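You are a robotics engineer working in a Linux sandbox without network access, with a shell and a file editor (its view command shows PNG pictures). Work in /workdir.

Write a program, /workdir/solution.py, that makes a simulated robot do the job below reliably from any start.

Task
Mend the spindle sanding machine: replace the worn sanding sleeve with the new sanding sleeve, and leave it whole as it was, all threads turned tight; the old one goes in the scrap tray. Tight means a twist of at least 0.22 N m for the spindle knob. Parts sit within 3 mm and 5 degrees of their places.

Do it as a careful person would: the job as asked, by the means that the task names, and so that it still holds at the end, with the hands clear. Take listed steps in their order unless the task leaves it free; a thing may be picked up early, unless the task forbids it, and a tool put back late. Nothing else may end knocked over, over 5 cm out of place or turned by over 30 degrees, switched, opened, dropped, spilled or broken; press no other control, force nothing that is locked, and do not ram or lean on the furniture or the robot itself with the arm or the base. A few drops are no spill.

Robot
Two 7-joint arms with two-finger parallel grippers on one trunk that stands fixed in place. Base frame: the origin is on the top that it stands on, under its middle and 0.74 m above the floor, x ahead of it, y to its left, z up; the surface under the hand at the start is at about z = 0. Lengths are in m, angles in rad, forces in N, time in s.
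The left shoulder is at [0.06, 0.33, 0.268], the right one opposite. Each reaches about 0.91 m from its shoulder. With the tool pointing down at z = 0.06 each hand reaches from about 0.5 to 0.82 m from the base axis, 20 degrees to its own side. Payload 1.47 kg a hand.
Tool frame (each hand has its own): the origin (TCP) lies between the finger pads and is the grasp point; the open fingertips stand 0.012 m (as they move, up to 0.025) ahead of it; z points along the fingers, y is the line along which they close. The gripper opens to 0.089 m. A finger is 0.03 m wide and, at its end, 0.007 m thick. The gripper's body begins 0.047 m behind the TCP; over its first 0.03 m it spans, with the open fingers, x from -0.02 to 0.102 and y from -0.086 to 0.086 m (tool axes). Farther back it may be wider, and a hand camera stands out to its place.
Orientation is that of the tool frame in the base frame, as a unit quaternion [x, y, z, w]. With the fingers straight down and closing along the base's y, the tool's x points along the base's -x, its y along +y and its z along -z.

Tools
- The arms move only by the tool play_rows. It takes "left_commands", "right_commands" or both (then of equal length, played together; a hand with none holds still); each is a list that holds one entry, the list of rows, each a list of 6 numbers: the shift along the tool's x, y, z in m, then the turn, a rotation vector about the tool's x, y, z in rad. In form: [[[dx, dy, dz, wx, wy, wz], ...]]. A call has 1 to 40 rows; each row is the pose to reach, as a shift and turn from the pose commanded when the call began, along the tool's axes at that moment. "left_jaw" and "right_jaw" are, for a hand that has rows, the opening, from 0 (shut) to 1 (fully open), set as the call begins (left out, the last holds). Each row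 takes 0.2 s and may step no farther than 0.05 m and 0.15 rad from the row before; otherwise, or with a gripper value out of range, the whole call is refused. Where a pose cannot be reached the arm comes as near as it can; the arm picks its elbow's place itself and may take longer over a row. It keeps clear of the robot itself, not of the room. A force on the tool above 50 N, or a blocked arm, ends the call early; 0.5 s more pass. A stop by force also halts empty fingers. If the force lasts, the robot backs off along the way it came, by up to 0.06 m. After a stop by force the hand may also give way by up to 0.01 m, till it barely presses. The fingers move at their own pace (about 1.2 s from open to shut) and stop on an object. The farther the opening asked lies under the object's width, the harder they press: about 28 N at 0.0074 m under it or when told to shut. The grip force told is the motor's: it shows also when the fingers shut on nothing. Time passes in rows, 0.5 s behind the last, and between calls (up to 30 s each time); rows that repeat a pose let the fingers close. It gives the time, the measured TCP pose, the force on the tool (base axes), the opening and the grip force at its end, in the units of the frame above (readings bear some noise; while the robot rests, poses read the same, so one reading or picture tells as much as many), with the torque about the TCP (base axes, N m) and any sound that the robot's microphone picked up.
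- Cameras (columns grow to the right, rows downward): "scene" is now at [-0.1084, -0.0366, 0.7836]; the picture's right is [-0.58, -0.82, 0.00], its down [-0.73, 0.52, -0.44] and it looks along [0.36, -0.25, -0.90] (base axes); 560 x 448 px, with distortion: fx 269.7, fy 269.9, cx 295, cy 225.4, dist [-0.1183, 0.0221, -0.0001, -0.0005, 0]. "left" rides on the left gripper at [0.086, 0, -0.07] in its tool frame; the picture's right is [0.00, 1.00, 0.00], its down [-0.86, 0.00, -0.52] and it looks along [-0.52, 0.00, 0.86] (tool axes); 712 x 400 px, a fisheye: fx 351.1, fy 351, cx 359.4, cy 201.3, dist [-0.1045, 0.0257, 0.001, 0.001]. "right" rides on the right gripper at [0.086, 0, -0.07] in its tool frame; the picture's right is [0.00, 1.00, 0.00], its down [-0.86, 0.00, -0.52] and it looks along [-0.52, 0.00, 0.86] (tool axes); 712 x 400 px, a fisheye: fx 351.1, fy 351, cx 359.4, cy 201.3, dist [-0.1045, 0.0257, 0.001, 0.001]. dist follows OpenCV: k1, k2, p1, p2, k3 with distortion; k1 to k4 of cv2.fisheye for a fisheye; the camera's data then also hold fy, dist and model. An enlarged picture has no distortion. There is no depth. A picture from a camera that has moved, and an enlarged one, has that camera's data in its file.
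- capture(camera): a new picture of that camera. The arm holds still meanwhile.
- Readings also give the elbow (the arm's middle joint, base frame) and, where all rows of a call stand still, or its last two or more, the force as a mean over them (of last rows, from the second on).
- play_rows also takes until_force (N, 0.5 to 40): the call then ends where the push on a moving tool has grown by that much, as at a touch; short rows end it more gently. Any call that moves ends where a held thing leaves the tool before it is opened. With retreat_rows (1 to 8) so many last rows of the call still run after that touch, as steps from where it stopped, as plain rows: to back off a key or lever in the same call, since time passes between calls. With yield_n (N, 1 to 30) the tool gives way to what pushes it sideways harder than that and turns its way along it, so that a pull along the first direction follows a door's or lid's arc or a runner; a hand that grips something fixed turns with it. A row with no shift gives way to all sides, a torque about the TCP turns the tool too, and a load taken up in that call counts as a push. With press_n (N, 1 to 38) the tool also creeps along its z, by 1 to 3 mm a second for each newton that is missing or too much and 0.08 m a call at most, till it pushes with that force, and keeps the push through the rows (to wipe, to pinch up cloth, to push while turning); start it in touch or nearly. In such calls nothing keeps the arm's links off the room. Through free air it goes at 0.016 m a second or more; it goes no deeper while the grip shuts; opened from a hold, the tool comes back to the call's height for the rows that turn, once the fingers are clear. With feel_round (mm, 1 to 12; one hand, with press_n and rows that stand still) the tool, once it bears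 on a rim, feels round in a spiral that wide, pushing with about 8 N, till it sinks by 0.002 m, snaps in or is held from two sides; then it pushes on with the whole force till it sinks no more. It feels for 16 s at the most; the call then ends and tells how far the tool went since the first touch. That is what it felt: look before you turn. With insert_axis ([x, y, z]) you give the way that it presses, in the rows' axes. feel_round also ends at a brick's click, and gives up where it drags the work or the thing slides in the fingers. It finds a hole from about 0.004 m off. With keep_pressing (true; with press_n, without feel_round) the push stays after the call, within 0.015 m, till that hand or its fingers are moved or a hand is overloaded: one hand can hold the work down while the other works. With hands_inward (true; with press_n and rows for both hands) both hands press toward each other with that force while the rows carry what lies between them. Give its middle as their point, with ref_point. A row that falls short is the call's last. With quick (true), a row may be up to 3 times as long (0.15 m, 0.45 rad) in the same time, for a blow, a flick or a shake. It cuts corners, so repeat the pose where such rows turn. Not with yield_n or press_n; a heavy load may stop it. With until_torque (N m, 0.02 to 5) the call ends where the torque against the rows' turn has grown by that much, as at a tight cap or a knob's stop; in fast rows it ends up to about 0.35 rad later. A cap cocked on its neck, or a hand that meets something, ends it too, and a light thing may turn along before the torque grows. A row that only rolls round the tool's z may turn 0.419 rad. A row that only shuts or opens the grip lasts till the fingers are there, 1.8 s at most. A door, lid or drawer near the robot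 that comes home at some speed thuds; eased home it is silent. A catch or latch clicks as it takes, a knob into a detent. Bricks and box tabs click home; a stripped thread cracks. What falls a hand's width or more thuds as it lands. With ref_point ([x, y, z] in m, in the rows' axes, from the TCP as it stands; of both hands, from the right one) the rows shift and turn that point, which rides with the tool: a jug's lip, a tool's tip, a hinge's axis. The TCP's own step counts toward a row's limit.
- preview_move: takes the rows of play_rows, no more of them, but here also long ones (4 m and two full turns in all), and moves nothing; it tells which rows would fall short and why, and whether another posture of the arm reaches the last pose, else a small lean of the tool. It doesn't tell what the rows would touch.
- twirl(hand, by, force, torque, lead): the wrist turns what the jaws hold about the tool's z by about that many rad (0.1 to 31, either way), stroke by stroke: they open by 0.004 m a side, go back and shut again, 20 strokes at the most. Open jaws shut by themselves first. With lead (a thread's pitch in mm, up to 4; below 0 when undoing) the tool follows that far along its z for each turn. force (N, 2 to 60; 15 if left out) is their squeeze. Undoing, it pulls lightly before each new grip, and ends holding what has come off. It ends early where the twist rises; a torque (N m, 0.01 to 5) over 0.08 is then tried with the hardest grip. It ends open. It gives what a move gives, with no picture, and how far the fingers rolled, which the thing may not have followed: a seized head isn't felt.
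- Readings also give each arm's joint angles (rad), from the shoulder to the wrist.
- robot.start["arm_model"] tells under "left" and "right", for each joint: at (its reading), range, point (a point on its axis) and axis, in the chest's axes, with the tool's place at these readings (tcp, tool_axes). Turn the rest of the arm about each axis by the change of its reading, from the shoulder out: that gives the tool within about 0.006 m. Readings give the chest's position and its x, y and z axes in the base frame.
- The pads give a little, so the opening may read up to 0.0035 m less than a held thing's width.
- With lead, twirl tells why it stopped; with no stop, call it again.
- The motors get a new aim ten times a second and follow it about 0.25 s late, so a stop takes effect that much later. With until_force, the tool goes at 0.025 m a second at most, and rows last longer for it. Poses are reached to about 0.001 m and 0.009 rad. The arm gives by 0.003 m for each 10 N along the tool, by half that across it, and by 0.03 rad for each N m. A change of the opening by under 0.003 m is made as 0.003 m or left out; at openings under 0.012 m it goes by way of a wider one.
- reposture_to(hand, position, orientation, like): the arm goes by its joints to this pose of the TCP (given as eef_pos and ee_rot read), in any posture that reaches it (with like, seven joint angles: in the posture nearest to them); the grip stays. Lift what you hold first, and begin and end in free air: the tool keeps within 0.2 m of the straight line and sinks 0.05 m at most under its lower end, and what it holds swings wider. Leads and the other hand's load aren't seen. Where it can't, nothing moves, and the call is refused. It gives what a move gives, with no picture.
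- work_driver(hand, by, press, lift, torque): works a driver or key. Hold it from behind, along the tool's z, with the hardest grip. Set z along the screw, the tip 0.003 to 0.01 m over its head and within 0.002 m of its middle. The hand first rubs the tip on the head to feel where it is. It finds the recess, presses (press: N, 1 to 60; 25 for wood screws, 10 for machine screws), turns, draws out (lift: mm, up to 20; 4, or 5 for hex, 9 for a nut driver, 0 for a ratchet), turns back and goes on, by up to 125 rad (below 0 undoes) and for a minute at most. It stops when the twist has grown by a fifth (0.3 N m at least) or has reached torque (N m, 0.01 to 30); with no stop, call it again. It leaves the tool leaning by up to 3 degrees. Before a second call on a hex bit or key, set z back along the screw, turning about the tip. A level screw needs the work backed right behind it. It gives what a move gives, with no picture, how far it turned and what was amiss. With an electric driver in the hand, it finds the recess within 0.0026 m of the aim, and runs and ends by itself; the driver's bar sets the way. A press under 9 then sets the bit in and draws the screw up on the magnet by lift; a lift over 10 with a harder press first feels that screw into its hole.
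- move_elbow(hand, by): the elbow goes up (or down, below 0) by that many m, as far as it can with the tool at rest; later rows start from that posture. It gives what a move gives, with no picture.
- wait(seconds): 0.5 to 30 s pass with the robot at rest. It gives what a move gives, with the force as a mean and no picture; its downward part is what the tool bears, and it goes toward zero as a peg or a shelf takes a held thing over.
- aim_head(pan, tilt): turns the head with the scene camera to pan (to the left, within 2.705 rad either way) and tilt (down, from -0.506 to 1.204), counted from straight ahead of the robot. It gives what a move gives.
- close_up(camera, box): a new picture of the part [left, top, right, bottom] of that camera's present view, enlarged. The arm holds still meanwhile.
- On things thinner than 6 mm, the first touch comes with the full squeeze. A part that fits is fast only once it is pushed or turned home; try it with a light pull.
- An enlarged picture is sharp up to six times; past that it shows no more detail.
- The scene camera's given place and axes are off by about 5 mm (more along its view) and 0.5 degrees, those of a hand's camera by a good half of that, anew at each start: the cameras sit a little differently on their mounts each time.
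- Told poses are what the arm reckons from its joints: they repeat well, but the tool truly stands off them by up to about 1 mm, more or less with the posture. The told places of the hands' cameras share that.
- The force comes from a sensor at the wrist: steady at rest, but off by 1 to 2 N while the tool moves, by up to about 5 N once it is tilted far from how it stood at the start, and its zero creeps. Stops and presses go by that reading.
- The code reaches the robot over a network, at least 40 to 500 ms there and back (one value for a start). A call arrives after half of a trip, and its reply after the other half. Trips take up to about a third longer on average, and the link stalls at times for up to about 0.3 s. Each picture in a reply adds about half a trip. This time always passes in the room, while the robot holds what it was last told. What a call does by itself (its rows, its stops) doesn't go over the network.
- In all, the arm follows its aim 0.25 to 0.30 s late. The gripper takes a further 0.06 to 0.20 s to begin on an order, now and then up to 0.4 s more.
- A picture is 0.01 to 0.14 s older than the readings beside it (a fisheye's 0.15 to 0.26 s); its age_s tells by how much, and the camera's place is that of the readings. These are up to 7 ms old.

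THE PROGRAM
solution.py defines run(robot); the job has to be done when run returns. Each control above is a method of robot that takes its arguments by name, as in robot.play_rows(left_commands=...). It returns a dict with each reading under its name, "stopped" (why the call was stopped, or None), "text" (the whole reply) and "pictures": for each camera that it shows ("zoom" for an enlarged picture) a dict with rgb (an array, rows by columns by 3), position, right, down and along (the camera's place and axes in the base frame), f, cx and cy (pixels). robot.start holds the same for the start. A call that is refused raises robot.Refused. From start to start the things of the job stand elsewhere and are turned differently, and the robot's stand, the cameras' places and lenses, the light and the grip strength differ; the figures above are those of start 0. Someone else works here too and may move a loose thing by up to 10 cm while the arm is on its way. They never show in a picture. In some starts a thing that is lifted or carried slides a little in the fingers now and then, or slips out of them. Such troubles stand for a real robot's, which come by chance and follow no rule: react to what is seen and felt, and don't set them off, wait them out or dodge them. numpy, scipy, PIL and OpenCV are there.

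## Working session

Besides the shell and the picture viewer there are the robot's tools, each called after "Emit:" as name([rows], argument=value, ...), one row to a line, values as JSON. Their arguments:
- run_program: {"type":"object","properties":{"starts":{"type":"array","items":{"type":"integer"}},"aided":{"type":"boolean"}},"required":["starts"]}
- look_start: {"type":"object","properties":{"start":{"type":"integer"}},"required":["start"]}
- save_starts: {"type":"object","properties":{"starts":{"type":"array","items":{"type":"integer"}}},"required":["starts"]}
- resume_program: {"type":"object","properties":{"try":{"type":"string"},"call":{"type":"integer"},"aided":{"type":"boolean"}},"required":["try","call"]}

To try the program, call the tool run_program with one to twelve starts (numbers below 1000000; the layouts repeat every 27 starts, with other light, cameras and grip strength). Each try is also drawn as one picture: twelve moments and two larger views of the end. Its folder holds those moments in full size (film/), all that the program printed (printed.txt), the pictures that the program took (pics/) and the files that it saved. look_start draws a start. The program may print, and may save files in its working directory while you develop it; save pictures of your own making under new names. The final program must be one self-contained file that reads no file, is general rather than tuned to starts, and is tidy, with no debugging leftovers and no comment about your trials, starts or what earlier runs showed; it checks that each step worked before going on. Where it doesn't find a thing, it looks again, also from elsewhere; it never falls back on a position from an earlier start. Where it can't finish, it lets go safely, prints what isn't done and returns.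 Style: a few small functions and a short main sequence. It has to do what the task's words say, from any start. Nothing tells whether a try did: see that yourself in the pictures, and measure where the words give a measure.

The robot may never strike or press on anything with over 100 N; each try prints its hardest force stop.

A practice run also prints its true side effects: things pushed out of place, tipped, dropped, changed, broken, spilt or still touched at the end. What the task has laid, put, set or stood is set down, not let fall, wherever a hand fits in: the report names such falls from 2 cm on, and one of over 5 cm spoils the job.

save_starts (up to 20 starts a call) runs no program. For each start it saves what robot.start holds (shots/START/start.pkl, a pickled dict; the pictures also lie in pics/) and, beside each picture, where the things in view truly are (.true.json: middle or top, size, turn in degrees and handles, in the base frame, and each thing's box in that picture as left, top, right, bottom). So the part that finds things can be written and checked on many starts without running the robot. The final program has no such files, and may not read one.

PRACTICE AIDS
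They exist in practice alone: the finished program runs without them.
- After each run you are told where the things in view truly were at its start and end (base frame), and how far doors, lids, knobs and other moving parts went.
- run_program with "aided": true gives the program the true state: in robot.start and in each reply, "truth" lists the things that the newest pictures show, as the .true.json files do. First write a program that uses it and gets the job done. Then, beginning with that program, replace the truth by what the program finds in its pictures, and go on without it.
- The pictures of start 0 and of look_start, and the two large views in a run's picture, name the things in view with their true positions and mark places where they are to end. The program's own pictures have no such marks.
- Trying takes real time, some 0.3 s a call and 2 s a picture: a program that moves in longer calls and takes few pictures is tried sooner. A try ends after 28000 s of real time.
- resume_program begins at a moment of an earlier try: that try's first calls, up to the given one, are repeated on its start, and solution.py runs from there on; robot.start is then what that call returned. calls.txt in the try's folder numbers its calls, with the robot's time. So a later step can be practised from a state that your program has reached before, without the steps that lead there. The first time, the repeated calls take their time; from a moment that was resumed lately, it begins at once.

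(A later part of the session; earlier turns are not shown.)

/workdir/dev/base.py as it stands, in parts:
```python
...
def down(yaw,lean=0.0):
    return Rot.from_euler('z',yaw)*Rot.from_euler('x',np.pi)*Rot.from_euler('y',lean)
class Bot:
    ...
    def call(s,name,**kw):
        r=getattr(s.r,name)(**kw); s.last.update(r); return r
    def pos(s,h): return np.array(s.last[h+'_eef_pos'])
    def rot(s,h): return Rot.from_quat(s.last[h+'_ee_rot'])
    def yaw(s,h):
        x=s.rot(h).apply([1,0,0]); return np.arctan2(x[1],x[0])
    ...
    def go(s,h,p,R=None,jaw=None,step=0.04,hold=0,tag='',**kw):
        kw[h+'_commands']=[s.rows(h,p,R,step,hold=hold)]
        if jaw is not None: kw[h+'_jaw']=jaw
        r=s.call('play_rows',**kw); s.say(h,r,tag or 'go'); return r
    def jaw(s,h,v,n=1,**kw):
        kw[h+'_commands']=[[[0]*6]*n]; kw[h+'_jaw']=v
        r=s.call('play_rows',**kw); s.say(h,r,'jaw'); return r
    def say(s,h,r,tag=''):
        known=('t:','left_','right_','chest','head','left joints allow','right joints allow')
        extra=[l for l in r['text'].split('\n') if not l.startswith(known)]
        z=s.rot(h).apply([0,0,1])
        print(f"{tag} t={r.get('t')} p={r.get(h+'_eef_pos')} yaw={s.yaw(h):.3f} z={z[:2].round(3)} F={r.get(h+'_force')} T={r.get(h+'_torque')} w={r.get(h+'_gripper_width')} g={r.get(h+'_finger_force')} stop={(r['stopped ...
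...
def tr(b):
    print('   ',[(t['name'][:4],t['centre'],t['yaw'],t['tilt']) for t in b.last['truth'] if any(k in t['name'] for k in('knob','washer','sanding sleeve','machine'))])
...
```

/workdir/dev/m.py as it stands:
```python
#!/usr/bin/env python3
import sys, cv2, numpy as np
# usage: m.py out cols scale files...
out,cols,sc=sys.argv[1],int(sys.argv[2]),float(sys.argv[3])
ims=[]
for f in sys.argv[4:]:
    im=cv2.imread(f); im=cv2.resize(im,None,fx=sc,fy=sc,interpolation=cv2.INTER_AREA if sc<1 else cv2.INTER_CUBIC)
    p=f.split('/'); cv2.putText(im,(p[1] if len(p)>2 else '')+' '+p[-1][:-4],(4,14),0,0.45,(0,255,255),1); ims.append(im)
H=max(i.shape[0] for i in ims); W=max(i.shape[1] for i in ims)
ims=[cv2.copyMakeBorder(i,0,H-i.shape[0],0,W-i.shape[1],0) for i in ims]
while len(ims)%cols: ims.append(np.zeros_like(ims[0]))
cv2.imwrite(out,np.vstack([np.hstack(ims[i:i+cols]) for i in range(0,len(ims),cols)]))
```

```bash
cd /workdir; grep -E "^(turn|fine|w |stopped|right_t|sound|heard)" runs/012_start1/printed.txt | cut -c1-190; grep -A22 "^turn1[0-9]" runs/012_start1/printed.txt | grep -v -E "^(go|jaw|turn|left|chest)" | head -14 | cut -c1-250
```

```text
turn1 t=420.7 p=[0.238, -0.196, 0.1911] yaw=-1.045 z=[ 0.002 -0.001] F=[0.9, -0.7, -0.2] T=[0.02, 0.02, 0.0] w=0.0364 g=28.0 stop= []
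turn2 t=433.7 p=[0.2384, -0.1964, 0.1904] yaw=-1.049 z=[ 0.002 -0.001] F=[3.5, -4.7, 0.0] T=[-0.04, 0.02, 0.04] w=0.0364 g=27.8 stop= []
turn3 t=447.3 p=[0.2382, -0.1962, 0.1895] yaw=-1.043 z=[0.001 0.002] F=[0.0, -0.8, -0.3] T=[0.04, 0.06, 0.03] w=0.0364 g=27.9 stop= []
turn4 t=460.0 p=[0.2383, -0.1962, 0.1886] yaw=-1.047 z=[ 0.002 -0.001] F=[3.5, -1.7, -0.5] T=[0.02, 0.05, 0.05] w=0.0364 g=27.6 stop= []
turn5 t=473.4 p=[0.2383, -0.1962, 0.1881] yaw=-1.044 z=[-0.001  0.003] F=[0.3, -0.7, -0.3] T=[0.07, 0.1, 0.03] w=0.0364 g=28.2 stop= []
turn6 t=486.1 p=[0.2382, -0.1961, 0.1875] yaw=-1.040 z=[-0.002 -0.008] F=[-2.0, -2.9, 3.5] T=[-0.02, -0.01, 0.03] w=0.0364 g=27.8 stop= []
turn7 t=499.8 p=[0.2382, -0.1963, 0.1865] yaw=-1.052 z=[-0.001 -0.002] F=[-0.5, -4.5, 0.7] T=[0.06, 0.05, 0.04] w=0.0364 g=28.2 stop= []
turn8 t=512.9 p=[0.2378, -0.1959, 0.1857] yaw=-1.045 z=[0.001 0.002] F=[0.9, -0.7, -0.3] T=[0.06, 0.09, 0.01] w=0.0364 g=28.4 stop= []
turn9 t=526.6 p=[0.238, -0.1956, 0.1854] yaw=-1.049 z=[ 0.004 -0.   ] F=[5.3, 1.9, -0.3] T=[0.03, 0.49, -0.04] w=0.0364 g=27.0 stop= []
turn10 t=539.7 p=[0.2385, -0.1966, 0.1846] yaw=-1.040 z=[0.    0.004] F=[7.1, 0.8, 0.6] T=[0.01, 0.48, -0.03] w=0.0364 g=27.7 stop= []
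turn11 t=552.8 p=[0.238, -0.1962, 0.1827] yaw=-1.036 z=[ 0.004 -0.005] F=[6.8, 2.2, -0.4] T=[-0.29, 0.48, 0.06] w=0.0364 g=28.1 stop= []
turn12 t=561.6 p=[0.2378, -0.1952, 0.1845] yaw=2.007 z=[0. 0.] F=[-3.2, -3.0, 1.9] T=[0.35, -0.18, -0.14] w=0.0364 g=27.8 stop=stopped in row 3 (right hand): the torque grew by the amount as
right_torque: [0.35, -0.18, -0.14]
stopped in row 3 (right hand): the torque grew by the amount asked; the commanded pose is now the measured one
w t=563.1 p=[0.2377, -0.1953, 0.1845] yaw=2.013 z=[-0.001  0.003] F=[2.8, 1.8, -0.2] T=[-0.25, 0.15, 0.15] w=0.0364 g=27.8 stop= []
fine0 t=565.1 p=[0.2378, -0.1953, 0.1844] yaw=1.979 z=[-0.003  0.002] F=[-1.5, 1.6, -0.2] T=[-0.06, -0.36, 0.2] w=0.0364 g=27.9 stop= []
fine1 t=567.1 p=[0.2378, -0.1953, 0.1843] yaw=1.955 z=[-0.004  0.005] F=[-0.7, -2.7, 1.3] T=[0.35, 0.28, -0.1] w=0.0364 g=27.7 stop= []
fine2 t=569.1 p=[0.2378, -0.1952, 0.1842] yaw=1.923 z=[-0.003 -0.   ] F=[-3.0, -1.6, 1.5] T=[0.2, -0.38, 0.27] w=0.0364 g=28.3 stop= []
fine3 t=571.1 p=[0.2378, -0.1952, 0.1841] yaw=1.895 z=[-0.001 -0.002] F=[-2.3, -2.0, 1.2] T=[0.34, -0.06, 0.15] w=0.0364 g=28.3 stop= []
fine4 t=573.2 p=[0.2378, -0.1954, 0.1838] yaw=1.865 z=[ 0.001 -0.006] F=[4.5, 2.2, -0.4] T=[-0.21, 0.24, 0.12] w=0.0364 g=27.6 stop= []
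fine5 t=575.2 p=[0.2377, -0.1954, 0.1838] yaw=1.837 z=[ 0.004 -0.005] F=[2.0, 1.6, -0.3] T=[-0.24, -0.11, 0.3] w=0.0364 g=28.1 stop= []
fine6 t=577.2 p=[0.2378, -0.1954, 0.1839] yaw=1.809 z=[ 0.003 -0.002] F=[-1.6, -0.8, -0.3] T=[0.14, -0.33, 0.52] w=0.0364 g=27.8 stop= []
fine7 t=580.1 p=[0.2378, -0.1954, 0.1839] yaw=1.776 z=[ 0.001 -0.006] F=[-1.7, -1.7, -0.1] T=[0.28, -0.18, 0.47] w=0.0367 g=27.8 stop= []
fine8 t=582.0 p=[0.2377, -0.1954, 0.1839] yaw=1.755 z=[ 0.002 -0.004] F=[1.0, 0.2, -1.1] T=[-0.1, -0.03, 0.07] w=0.0367 g=28.0 stop= []
fine9 t=584.0 p=[0.2377, -0.1955, 0.1839] yaw=1.724 z=[ 0.003 -0.003] F=[1.2, -1.1, -0.3] T=[0.4, 0.36, 0.3] w=0.0367 g=28.0 stop= []
t: 561.6
right_eef_pos: [0.2378, -0.1952, 0.1845]
right_ee_rot: [0.537, 0.843, 0.0, 0.0]
right_force: [-3.2, -3.0, 1.9]
right_torque: [0.35, -0.18, -0.14]
right_gripper_width: 0.0364
right_finger_force: 27.8
right_joint angles: [0.815, -0.92, -0.154, 2.868, -0.131, 1.19, -1.237]
right_elbow: [-0.0732, -0.4821, 0.4869]
right joints allow a turn about the tool's z of: [4.538, -2.967]
head pan, tilt: [-0.201, 1.201]
stopped in row 3 (right hand): the torque grew by the amount asked; the commanded pose is now the measured one
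```

```bash
cd /workdir; grep -n -E " (54[0-9]|55[0-9]|56[0-3])\.[0-9] s" runs/012_start1/calls.txt; cat > dev/e8.py <<'E'
def run(robot):
    b=Bot(robot); h='right'
    b.call('wait',seconds=0.5)
    for k in range(24):
        T=[]
        for j in range(6):
            r=b.call('wait',seconds=0.5); T.append(r['right_torque'][2])
        ex=[l for l in r['text'].split('\n') if not l.startswith(('t:','left','right','chest','head'))]
        print(k,round(b.yaw(h),3),np.round(np.mean(T),3),T,r['right_gripper_width'],[(t['yaw']) for t in b.last['truth'] if 'spindle' in t['name']],ex)
        rows=[[0,0,0,0,0,0.02*i] for i in (1,2,3,3)]
        r=b.call('play_rows',right_commands=[rows])
        ex=[l for l in r['text'].split('\n') if not l.startswith(('t:','left','right','chest','head'))]
        if ex: print(ex)
E
cat dev/base.py dev/e8.py > solution.py
```

```text
244:244 541.7 s play_rows
245:245 544.3 s play_rows
246:246 545.7 s play_rows
247:247 547.6 s play_rows
248:248 552.8 s play_rows
249:249 554.4 s play_rows
250:250 557.0 s play_rows
251:251 558.4 s play_rows
252:252 560.2 s play_rows
253:253 561.6 s play_rows
254:254 563.1 s wait
```

Emit:
resume_program(try="012_start1", call=252, aided=true)

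```text
start 1: the program ran to its end; ended at 818 s after 169 calls; force stops 0; side effects: spindle sander is still touched; spindle knob is still touched; picture: runs/013_start1/film.png
truly, at the start (base frame, m): new sanding sleeve middle [0.198, 0.099, 0.038], turned 176.0 degrees; drum washer middle [0.24, -0.195, 0.149], turned -90.0 degrees; spindle knob middle [0.24, -0.195, 0.166], turned -90.0 degrees; worn sanding sleeve middle [0.24, -0.195, 0.106], turned -90.0 degrees; sleeve tray top [0.225, -0.525, 0.004], turned -88.0 degrees; sander leaflet middle [0.498, -0.185, 0.133], turned -89.0 degrees; spindle sanding machine middle [0.241, -0.195, 0.085], turned -90.0 degrees
truly, at the end (base frame, m): new sanding sleeve middle [0.238, -0.196, 0.106], turned 141.0 degrees; drum washer middle [0.238, -0.196, 0.148], turned -91.0 degrees; spindle knob middle [0.238, -0.196, 0.166], turned 54.0 degrees; worn sanding sleeve middle [0.225, -0.525, 0.042], turned -170.0 degrees; sleeve tray top [0.225, -0.525, 0.004], turned -88.0 degrees; spindle sanding machine middle [0.24, -0.196, 0.085], turned -90.0 degrees; sander leaflet middle [0.498, -0.185, 0.133], turned -89.0 degrees; mallet core block middle [0.348, 0.282, 0.01], turned -96.0 degrees; smooth mallet cheek middle [0.21, 0.277, 0.01], turned -93.0 degrees; scrap tray middle [0.225, -0.525, 0.015], turned -88.0 degrees; mallet handle middle [0.355, 0.505, 0.009], turned -89.0 degrees
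0 2.097 0.0 [-0.02, 0.11, -0.03, 0.1, -0.09, -0.07] 0.0364 [90.0, -90.0] []
1 2.036 0.06 [0.05, 0.13, 0.01, -0.05, 0.08, 0.14] 0.0364 [87.0, -90.0] []
2 1.977 -0.028 [-0.12, 0.1, 0.05, -0.04, -0.12, -0.04] 0.0364 [83.0, -90.0] []
3 1.919 0.112 [0.23, -0.08, 0.15, 0.07, 0.25, 0.05] 0.0364 [80.0, -90.0] []
4 1.857 0.13 [0.29, 0.16, 0.36, -0.05, 0.0, 0.02] 0.0364 [77.0, -90.0] []
5 1.805 0.258 [0.07, 0.37, 0.22, 0.28, 0.3, 0.31] 0.0364 [74.0, -90.0] []
6 1.742 0.235 [0.48, 0.0, 0.04, 0.38, 0.55, -0.04] 0.0364 [70.0, -90.0] []
7 1.684 0.187 [0.25, 0.41, 0.11, -0.11, 0.61, -0.15] 0.0364 [67.0, -90.0] []
8 1.629 0.545 [0.46, 0.8, 0.48, 0.38, 0.57, 0.58] 0.0367 [64.0, -90.0] []
9 1.571 0.43 [0.71, 0.35, 0.0, 0.72, 0.8, 0.0] 0.0367 [61.0, -90.0] []
10 1.513 0.497 [0.37, 0.26, 0.43, 0.77, 0.41, 0.74] 0.0372 [59.0, -90.0] []
11 1.45 0.487 [0.89, 0.24, 0.68, 0.39, 0.25, 0.47] 0.0379 [57.0, -90.0] []
12 1.387 0.532 [0.32, 0.47, 0.72, 0.74, 0.74, 0.2] 0.0389 [57.0, -90.0] []
13 1.328 0.375 [0.24, 0.73, 0.19, 0.38, 0.56, 0.15] 0.0396 [56.0, -90.0] []
14 1.267 0.44 [0.37, 0.38, 0.63, 0.14, 0.61, 0.51] 0.04 [55.0, -90.0] []
15 1.204 0.298 [0.39, 0.53, 0.37, 0.08, -0.02, 0.44] 0.0408 [55.0, -90.0] []
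16 1.145 0.338 [0.68, 0.15, 0.29, 0.52, 0.37, 0.02] 0.0413 [55.0, -90.0] []
17 1.084 0.372 [0.62, 0.15, 0.35, 0.22, 0.63, 0.26] 0.0415 [54.0, -90.0] []
18 1.022 0.378 [0.42, 0.49, 0.37, 0.16, 0.44, 0.39] 0.042 [54.0, -90.0] []
19 0.963 0.315 [0.55, 0.29, 0.39, 0.36, 0.23, 0.07] 0.042 [54.0, -90.0] []
20 0.9 0.312 [0.32, 0.31, 0.12, 0.43, 0.35, 0.34] 0.042 [54.0, -90.0] []
21 0.834 0.148 [0.19, 0.2, 0.11, 0.37, -0.03, 0.05] 0.042 [54.0, -90.0] []
22 0.773 0.07 [0.25, 0.05, 0.19, -0.09, 0.1, -0.08] 0.0415 [54.0, -90.0] []
23 0.711 -0.023 [-0.03, 0.0, -0.03, -0.02, -0.19, 0.13] 0.0408 [54.0, -90.0] []
```

```bash
cd /workdir; head -8 runs/013_start1/printed.txt
```

```text
0 2.097 0.0 [-0.02, 0.11, -0.03, 0.1, -0.09, -0.07] 0.0364 [90.0, -90.0] []
1 2.036 0.06 [0.05, 0.13, 0.01, -0.05, 0.08, 0.14] 0.0364 [87.0, -90.0] []
2 1.977 -0.028 [-0.12, 0.1, 0.05, -0.04, -0.12, -0.04] 0.0364 [83.0, -90.0] []
3 1.919 0.112 [0.23, -0.08, 0.15, 0.07, 0.25, 0.05] 0.0364 [80.0, -90.0] []
4 1.857 0.13 [0.29, 0.16, 0.36, -0.05, 0.0, 0.02] 0.0364 [77.0, -90.0] []
5 1.805 0.258 [0.07, 0.37, 0.22, 0.28, 0.3, 0.31] 0.0364 [74.0, -90.0] []
6 1.742 0.235 [0.48, 0.0, 0.04, 0.38, 0.55, -0.04] 0.0364 [70.0, -90.0] []
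7 1.684 0.187 [0.25, 0.41, 0.11, -0.11, 0.61, -0.15] 0.0364 [67.0, -90.0] []
```

```bash
cd /workdir; cat > dev/e8.py <<'E'
def run(robot):
    b=Bot(robot); h='right'
    r=b.call('wait',seconds=1.0); print([l for l in r['text'].split('\n') if not l.startswith(('left','chest'))])
    r=b.jaw(h,0.0,4); print([l for l in r['text'].split('\n') if not l.startswith(('left','chest'))])
    r=b.call('twirl',hand=h,by=2,force=30,torque=0.33,lead=1.5); b.say(h,r,'twirl'); tr(b)
    r=b.call('twirl',hand=h,by=2,force=30,torque=0.33,lead=1.5); b.say(h,r,'twirl'); tr(b)
E
cat dev/base.py dev/e8.py > solution.py
```

```text
(no output)
```

Emit:
resume_program(try="012_start1", call=252, aided=true)

```text
start 1: the program ran to its end; ended at 591 s after 4 calls; force stops 0; side effects: none; picture: runs/014_start1/film.png
truly, at the start (base frame, m): new sanding sleeve middle [0.198, 0.099, 0.038], turned 176.0 degrees; drum washer middle [0.24, -0.195, 0.149], turned -90.0 degrees; spindle knob middle [0.24, -0.195, 0.166], turned -90.0 degrees; worn sanding sleeve middle [0.24, -0.195, 0.106], turned -90.0 degrees; sleeve tray top [0.225, -0.525, 0.004], turned -88.0 degrees; sander leaflet middle [0.498, -0.185, 0.133], turned -89.0 degrees; spindle sanding machine middle [0.241, -0.195, 0.085], turned -90.0 degrees
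truly, at the end (base frame, m): new sanding sleeve middle [0.237, -0.196, 0.106], turned 142.0 degrees; drum washer middle [0.238, -0.196, 0.148], turned -90.0 degrees; spindle knob middle [0.237, -0.196, 0.166], turned 73.0 degrees; worn sanding sleeve middle [0.225, -0.525, 0.042], turned -170.0 degrees; sleeve tray top [0.225, -0.525, 0.004], turned -88.0 degrees; spindle sanding machine middle [0.239, -0.196, 0.085], turned -90.0 degrees; sander leaflet middle [0.498, -0.185, 0.133], turned -89.0 degrees; mallet core block middle [0.348, 0.282, 0.01], turned -96.0 degrees; smooth mallet cheek middle [0.21, 0.277, 0.01], turned -93.0 degrees; scrap tray middle [0.225, -0.525, 0.015], turned -88.0 degrees; mallet handle middle [0.355, 0.505, 0.009], turned -89.0 degrees
['t: 562.2', 'right_eef_pos: [0.2375, -0.1953, 0.1843]', 'right_ee_rot: [0.498, 0.867, 0.0, 0.001]', 'right_force: [-0.7, 0.4, -0.2]', 'right_mean force: [-1.98, -0.32, 0.8]', 'right_torque: [-0.06, 0.62, -0.07]', 'right_gripper_width: 0.0364', 'right_finger_force: 27.3', 'right_joint angles: [0.84, -0.923, -0.175, 2.868, -0.15, 1.194, -1.309]', 'right_elbow: [-0.0689, -0.4869, 0.486]', 'head pan, tilt: [-0.201, 1.201]']
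jaw t=564.0 p=[0.2375, -0.1955, 0.1842] yaw=2.099 z=[0.003 0.001] F=[-1.3, 3.1, -0.2] T=[-0.23, 0.21, 0.1] w=0.0364 g=27.8 stop= []
['t: 564.0', 'right_eef_pos: [0.2375, -0.1955, 0.1842]', 'right_ee_rot: [0.498, 0.867, 0.001, 0.001]', 'right_force: [-1.3, 3.1, -0.2]', 'right_mean force: [-3.92, 0.75, 0.78]', 'right_torque: [-0.23, 0.21, 0.1]', 'right_gripper_width: 0.0364', 'right_finger_force: 27.8', 'right_joint angles: [0.838, -0.927, -0.175, 2.869, -0.15, 1.192, -1.311]', 'right_elbow: [-0.0689, -0.4871, 0.485]', "right joints allow a turn about the tool's z of: [4.538, -2.793]", 'head pan, tilt: [-0.201, 1.201]']
twirl t=577.1 p=[0.2376, -0.1956, 0.1837] yaw=1.845 z=[-0.002  0.004] F=[0.4, -0.4, -0.3] T=[0.07, 0.09, -0.01] w=0.0544 g=0.0 stop=the twist at the wrist rose to the torque asked for ['fingers rolled: 0.175', 'strokes: 2', 'stopped: the twist at the wrist rose to the torque asked for']
    [('new ', [0.238, -0.196, 0.106], 142.0, 0), ('drum', [0.238, -0.196, 0.149], -90.0, 0), ('spin', [0.238, -0.196, 0.166], 75.0, 0), ('worn', [0.225, -0.525, 0.042], -170.0, 0), ('spin', [0.239, -0.196, 0.085], -90.0, 0)]
twirl t=590.5 p=[0.2376, -0.1955, 0.1826] yaw=1.813 z=[-0.003  0.002] F=[0.3, -0.7, -0.5] T=[0.13, 0.08, 0.0] w=0.0544 g=0.1 stop=the twist at the wrist rose to the torque asked for ['fingers rolled: 0.0', 'strokes: 2', 'stopped: the twist at the wrist rose to the torque asked for']
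    [('new ', [0.237, -0.196, 0.106], 142.0, 0), ('drum', [0.238, -0.196, 0.148], -90.0, 0), ('spin', [0.237, -0.196, 0.166], 73.0, 0), ('worn', [0.225, -0.525, 0.042], -170.0, 0), ('spin', [0.239, -0.196, 0.085], -90.0, 0)]
```

```bash
cd /workdir; cat > dev/io_.py <<'E'
import json, cv2, numpy as np, pickle
def load(path):
    p=json.load(open(path[:-4]+'.json'))
    for k in('position','right','down','along','dist'):
        if k in p: p[k]=np.array(p[k],float)
    p['rgb']=cv2.imread(path)[:,:,::-1].copy(); return p
def start(s): return pickle.load(open(f'/workdir/shots/{s}/start.pkl','rb'))
def truth(s):
    T={}
    for c in ['scene','left','right']:
        for t in json.load(open(f'/workdir/shots/{s}/pics/000_{c}.true.json'))['things']: T[t['name']]=t
    return T
def project(pic,P):
    d=np.asarray(P,float)-pic['position']; x,y,z=d@pic['right'],d@pic['down'],d@pic['along']
    k=pic.get('dist')
    if pic.get('model')=='fisheye':
        r=np.hypot(x,y)+1e-12; th=np.arctan2(r,z); t=th*(1+k[0]*th**2+k[1]*th**4+k[2]*th**6+k[3]*th**8); u,v=x/r*t,y/r*t
    else:
        u,v=x/z,y/z
        if k is not None:
            r2=u*u+v*v; f=1+k[0]*r2+k[1]*r2*r2; u,v=u*f,v*f
    return np.stack([pic['cx']+pic['f']*u,pic['cy']+pic.get('fy',pic['f'])*v],-1)
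def ortho(pic,c,half,res):
    g=np.arange(-half,half+res/2,res); X,Y=np.meshgrid(g,g)
    P=np.stack([c[0]+X,c[1]-Y,np.full_like(X,c[2])],-1); uv=project(pic,P).astype(np.float32)
    return cv2.remap(pic['rgb'],uv[...,0],uv[...,1],cv2.INTER_LINEAR)
def save(name,ims,cols):
    H=max(i.shape[0] for i in ims); W=max(i.shape[1] for i in ims)
    ims=[cv2.copyMakeBorder(i,0,H-i.shape[0],0,W-i.shape[1],0) for i in ims]
    while len(ims)%cols: ims.append(np.zeros_like(ims[0]))
    cv2.imwrite(name,np.vstack([np.hstack(ims[i:i+cols]) for i in range(0,len(ims),cols)])[:,:,::-1])
E
ls runs/010_start1/pics/*zoom.png runs/011_start1/pics/*zoom.png; cat runs/009_start1/pics/151_zoom.json; echo; cat runs/009_start1/pics/150_right.json; echo; cat runs/009_start1/pics/119_zoom.json
python3 dev/m.py dev/v.png 3 0.62 $(ls runs/010_start1/pics/*zoom.png runs/011_start1/pics/*zoom.png)
```

```text
runs/010_start1/pics/181_zoom.png
runs/011_start1/pics/204_zoom.png
runs/011_start1/pics/208_zoom.png
runs/011_start1/pics/215_zoom.png
runs/011_start1/pics/223_zoom.png
runs/011_start1/pics/230_zoom.png
{"position": [0.3087, -0.1474, 0.2909], "right": [0.5668, -0.8238, 0.0039], "down": [-0.7055, -0.483, 0.5186], "along": [-0.4254, -0.2967, -0.855], "f": 967.1, "cx": 357.1, "cy": 359.9, "age_s": 0.232}
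{"position": [0.3086, -0.1475, 0.2909], "right": [0.5667, -0.8239, 0.0041], "down": [-0.7057, -0.4828, 0.5185], "along": [-0.4253, -0.2967, -0.8551], "f": 351.1, "cx": 359.4, "cy": 201.3, "fy": 351.0, "dist": [-0.1045, 0.0257, 0.001, 0.001], "model": "fisheye", "age_s": 0.226}
{"position": [0.2397, 0.108, 0.1454], "right": [1.0, -0.0022, -0.0], "down": [-0.0002, -0.1277, 0.9918], "along": [-0.0022, -0.9918, -0.1277], "f": 1250.9, "cx": 357.6, "cy": 30.6, "age_s": 0.238}
```

View /workdir/dev/v.png

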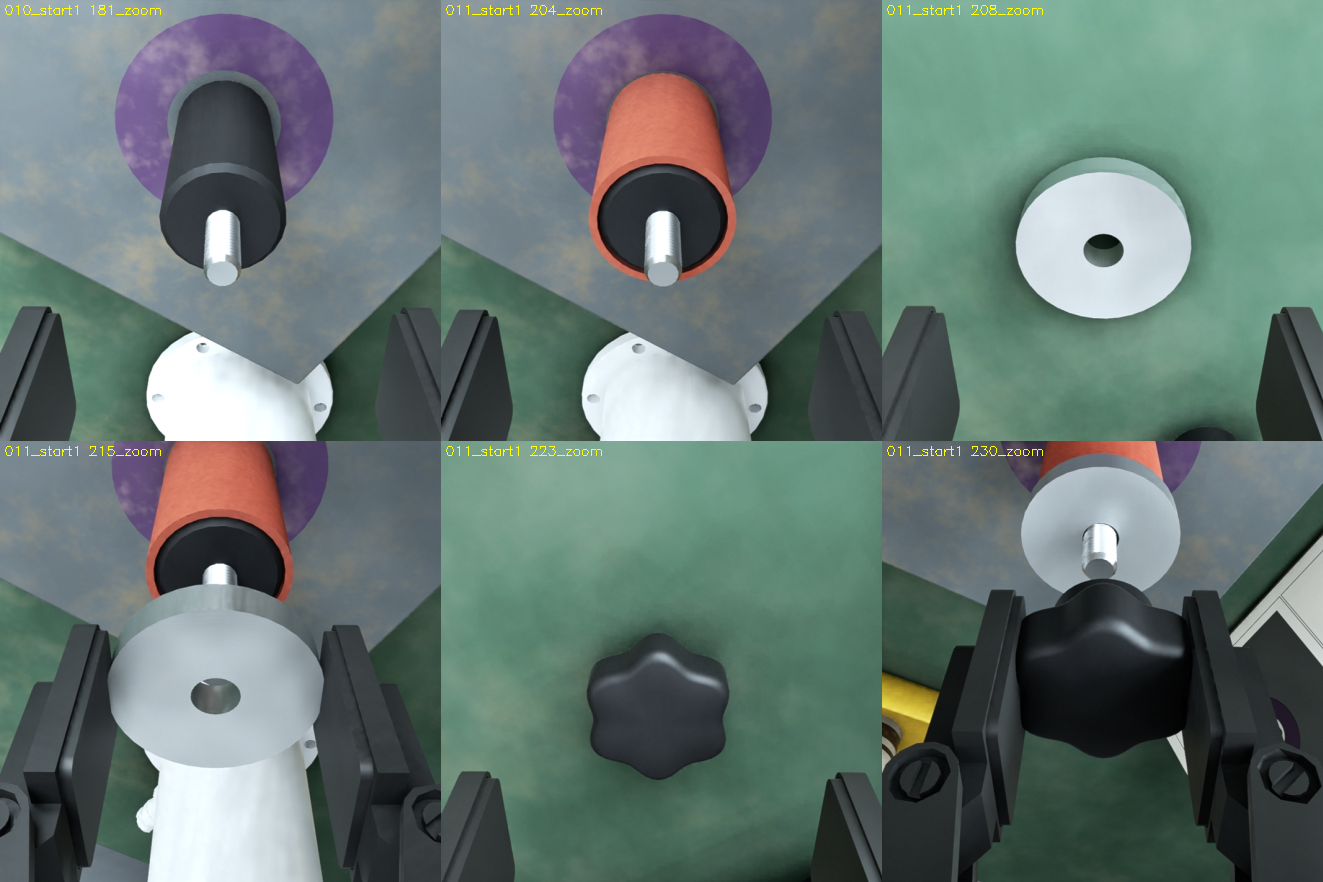

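```bash
cd /workdir; cat > dev/e9.py <<'E'
B={'right':np.array([0.06,-0.33]),'left':np.array([0.06,0.33])}
def bearing(h,p): return np.arctan2(p[1]-B[h][1],p[0]-B[h][0])
def zoom(b,cam,P,size):
    R=b.rot(cam); pos=b.pos(cam)+R.apply([0.086,0,-0.07]); d=R.inv().apply(np.asarray(P)-pos)
    x,y,z=d[1],d@[-0.8564,0,-0.5162],d@[-0.5162,0,0.8564]
    r=np.hypot(x,y); th=np.arctan2(r,z); t=th*(1-0.1045*th**2+0.0257*th**4); u,v=359.4+351*x/r*t,201.3+351*y/r*t
    half=351*size/np.linalg.norm(d)
    return b.call('close_up',camera=cam,box=[int(u-half),int(max(v-half,0)),int(u+half),int(min(v+half,400))])
def swing(b,h,p,off=0.0,jaw=None):
    p0=b.pos(h); R0=b.rot(h); a0,a1=bearing(h,p0),bearing(h,p); r0,r1=np.linalg.norm(p0[:2]-B[h]),np.linalg.norm(p[:2]-B[h])
    o0=(b.yaw(h)-a0+np.pi)%(2*np.pi)-np.pi
    n=int(np.ceil(max(np.linalg.norm([max(r0,r1)*(a1-a0),r1-r0,p[2]-p0[2]])/0.04,abs(a1+off-a0-o0)/0.13,1)))
    rows=[]
    for s in np.arange(1,n+1)/n:
        a=a0+s*(a1-a0); r=r0+s*(r1-r0); q=np.r_[B[h]+r*np.array([np.cos(a),np.sin(a)]),p0[2]+s*(p[2]-p0[2])]
        rows.append(np.r_[R0.inv().apply(q-p0),(R0.inv()*down(a+o0+s*(off-o0))).as_rotvec()].tolist())
    kw={h+'_commands':[rows+rows[-1:]]}
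    r=b.call('play_rows',**kw); b.say(h,r,'swing'); print('      q',r[h+'_joint angles'],r[h+'_elbow'])
def run(robot):
    b=Bot(robot); h='right'
    S=np.array(b.truth('spindle knob')['centre'])*[1,1,0]; N=np.array(b.truth('new sanding sleeve')['centre'])*[1,1,0]; T=np.array(b.truth('sleeve tray')['top'])*[1,1,0]
    b.call('aim_head',pan=-0.25,tilt=1.2)
    b.go('left',[0.36,0.3,0.42],down(np.pi))
    r=b.call('reposture_to',hand=h,position=[0.33,-0.26,0.38],orientation=down(0.25).as_quat().tolist(),like=[0.25,-0.6,0,2.1,0,1.6,0]); b.say(h,r,'rep'); print('      q',r[h+'_joint angles'],r[h+'_elbow'])
    b.call('capture',camera='scene'); b.call('capture',camera='right')
    swing(b,h,S+[0,0,0.30]); zoom(b,h,S+[0,0,0.12],0.075)
    for off in(-1.57,0,1.57):
        swing(b,h,S+[0,0,0.22],off); zoom(b,h,S+[0,0,0.135],0.065)
    swing(b,h,S+[0,0,0.26],0)
    swing(b,h,T+[0,0,0.26],0); b.call('capture',camera='right')
    swing(b,h,S+[0,0,0.26],0)
    swing(b,h,N+[0,0,0.26],0); b.call('capture',camera='right'); b.call('capture',camera='scene')
    for off in(-1.57,-0.8,0,0.8,1.57):
        R0=b.rot(h); w=(R0.inv()*down(bearing(h,N)+off)).as_rotvec()
        r=robot.preview_move(right_commands=[[np.r_[R0.inv().apply(N+[0,0,z]-b.pos(h)),w].tolist() for z in(0.26,0.13,0.075)]]); print('preview',off,r['text'][:300])
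    if np.linalg.norm(b.pos(h)[:2]-N[:2])<0.005:
        swing(b,h,N+[0,0,0.13],0); zoom(b,h,N+[0,0,0.06],0.06)
E
cat dev/base.py dev/e9.py > solution.py
```

```text
(no output)
```

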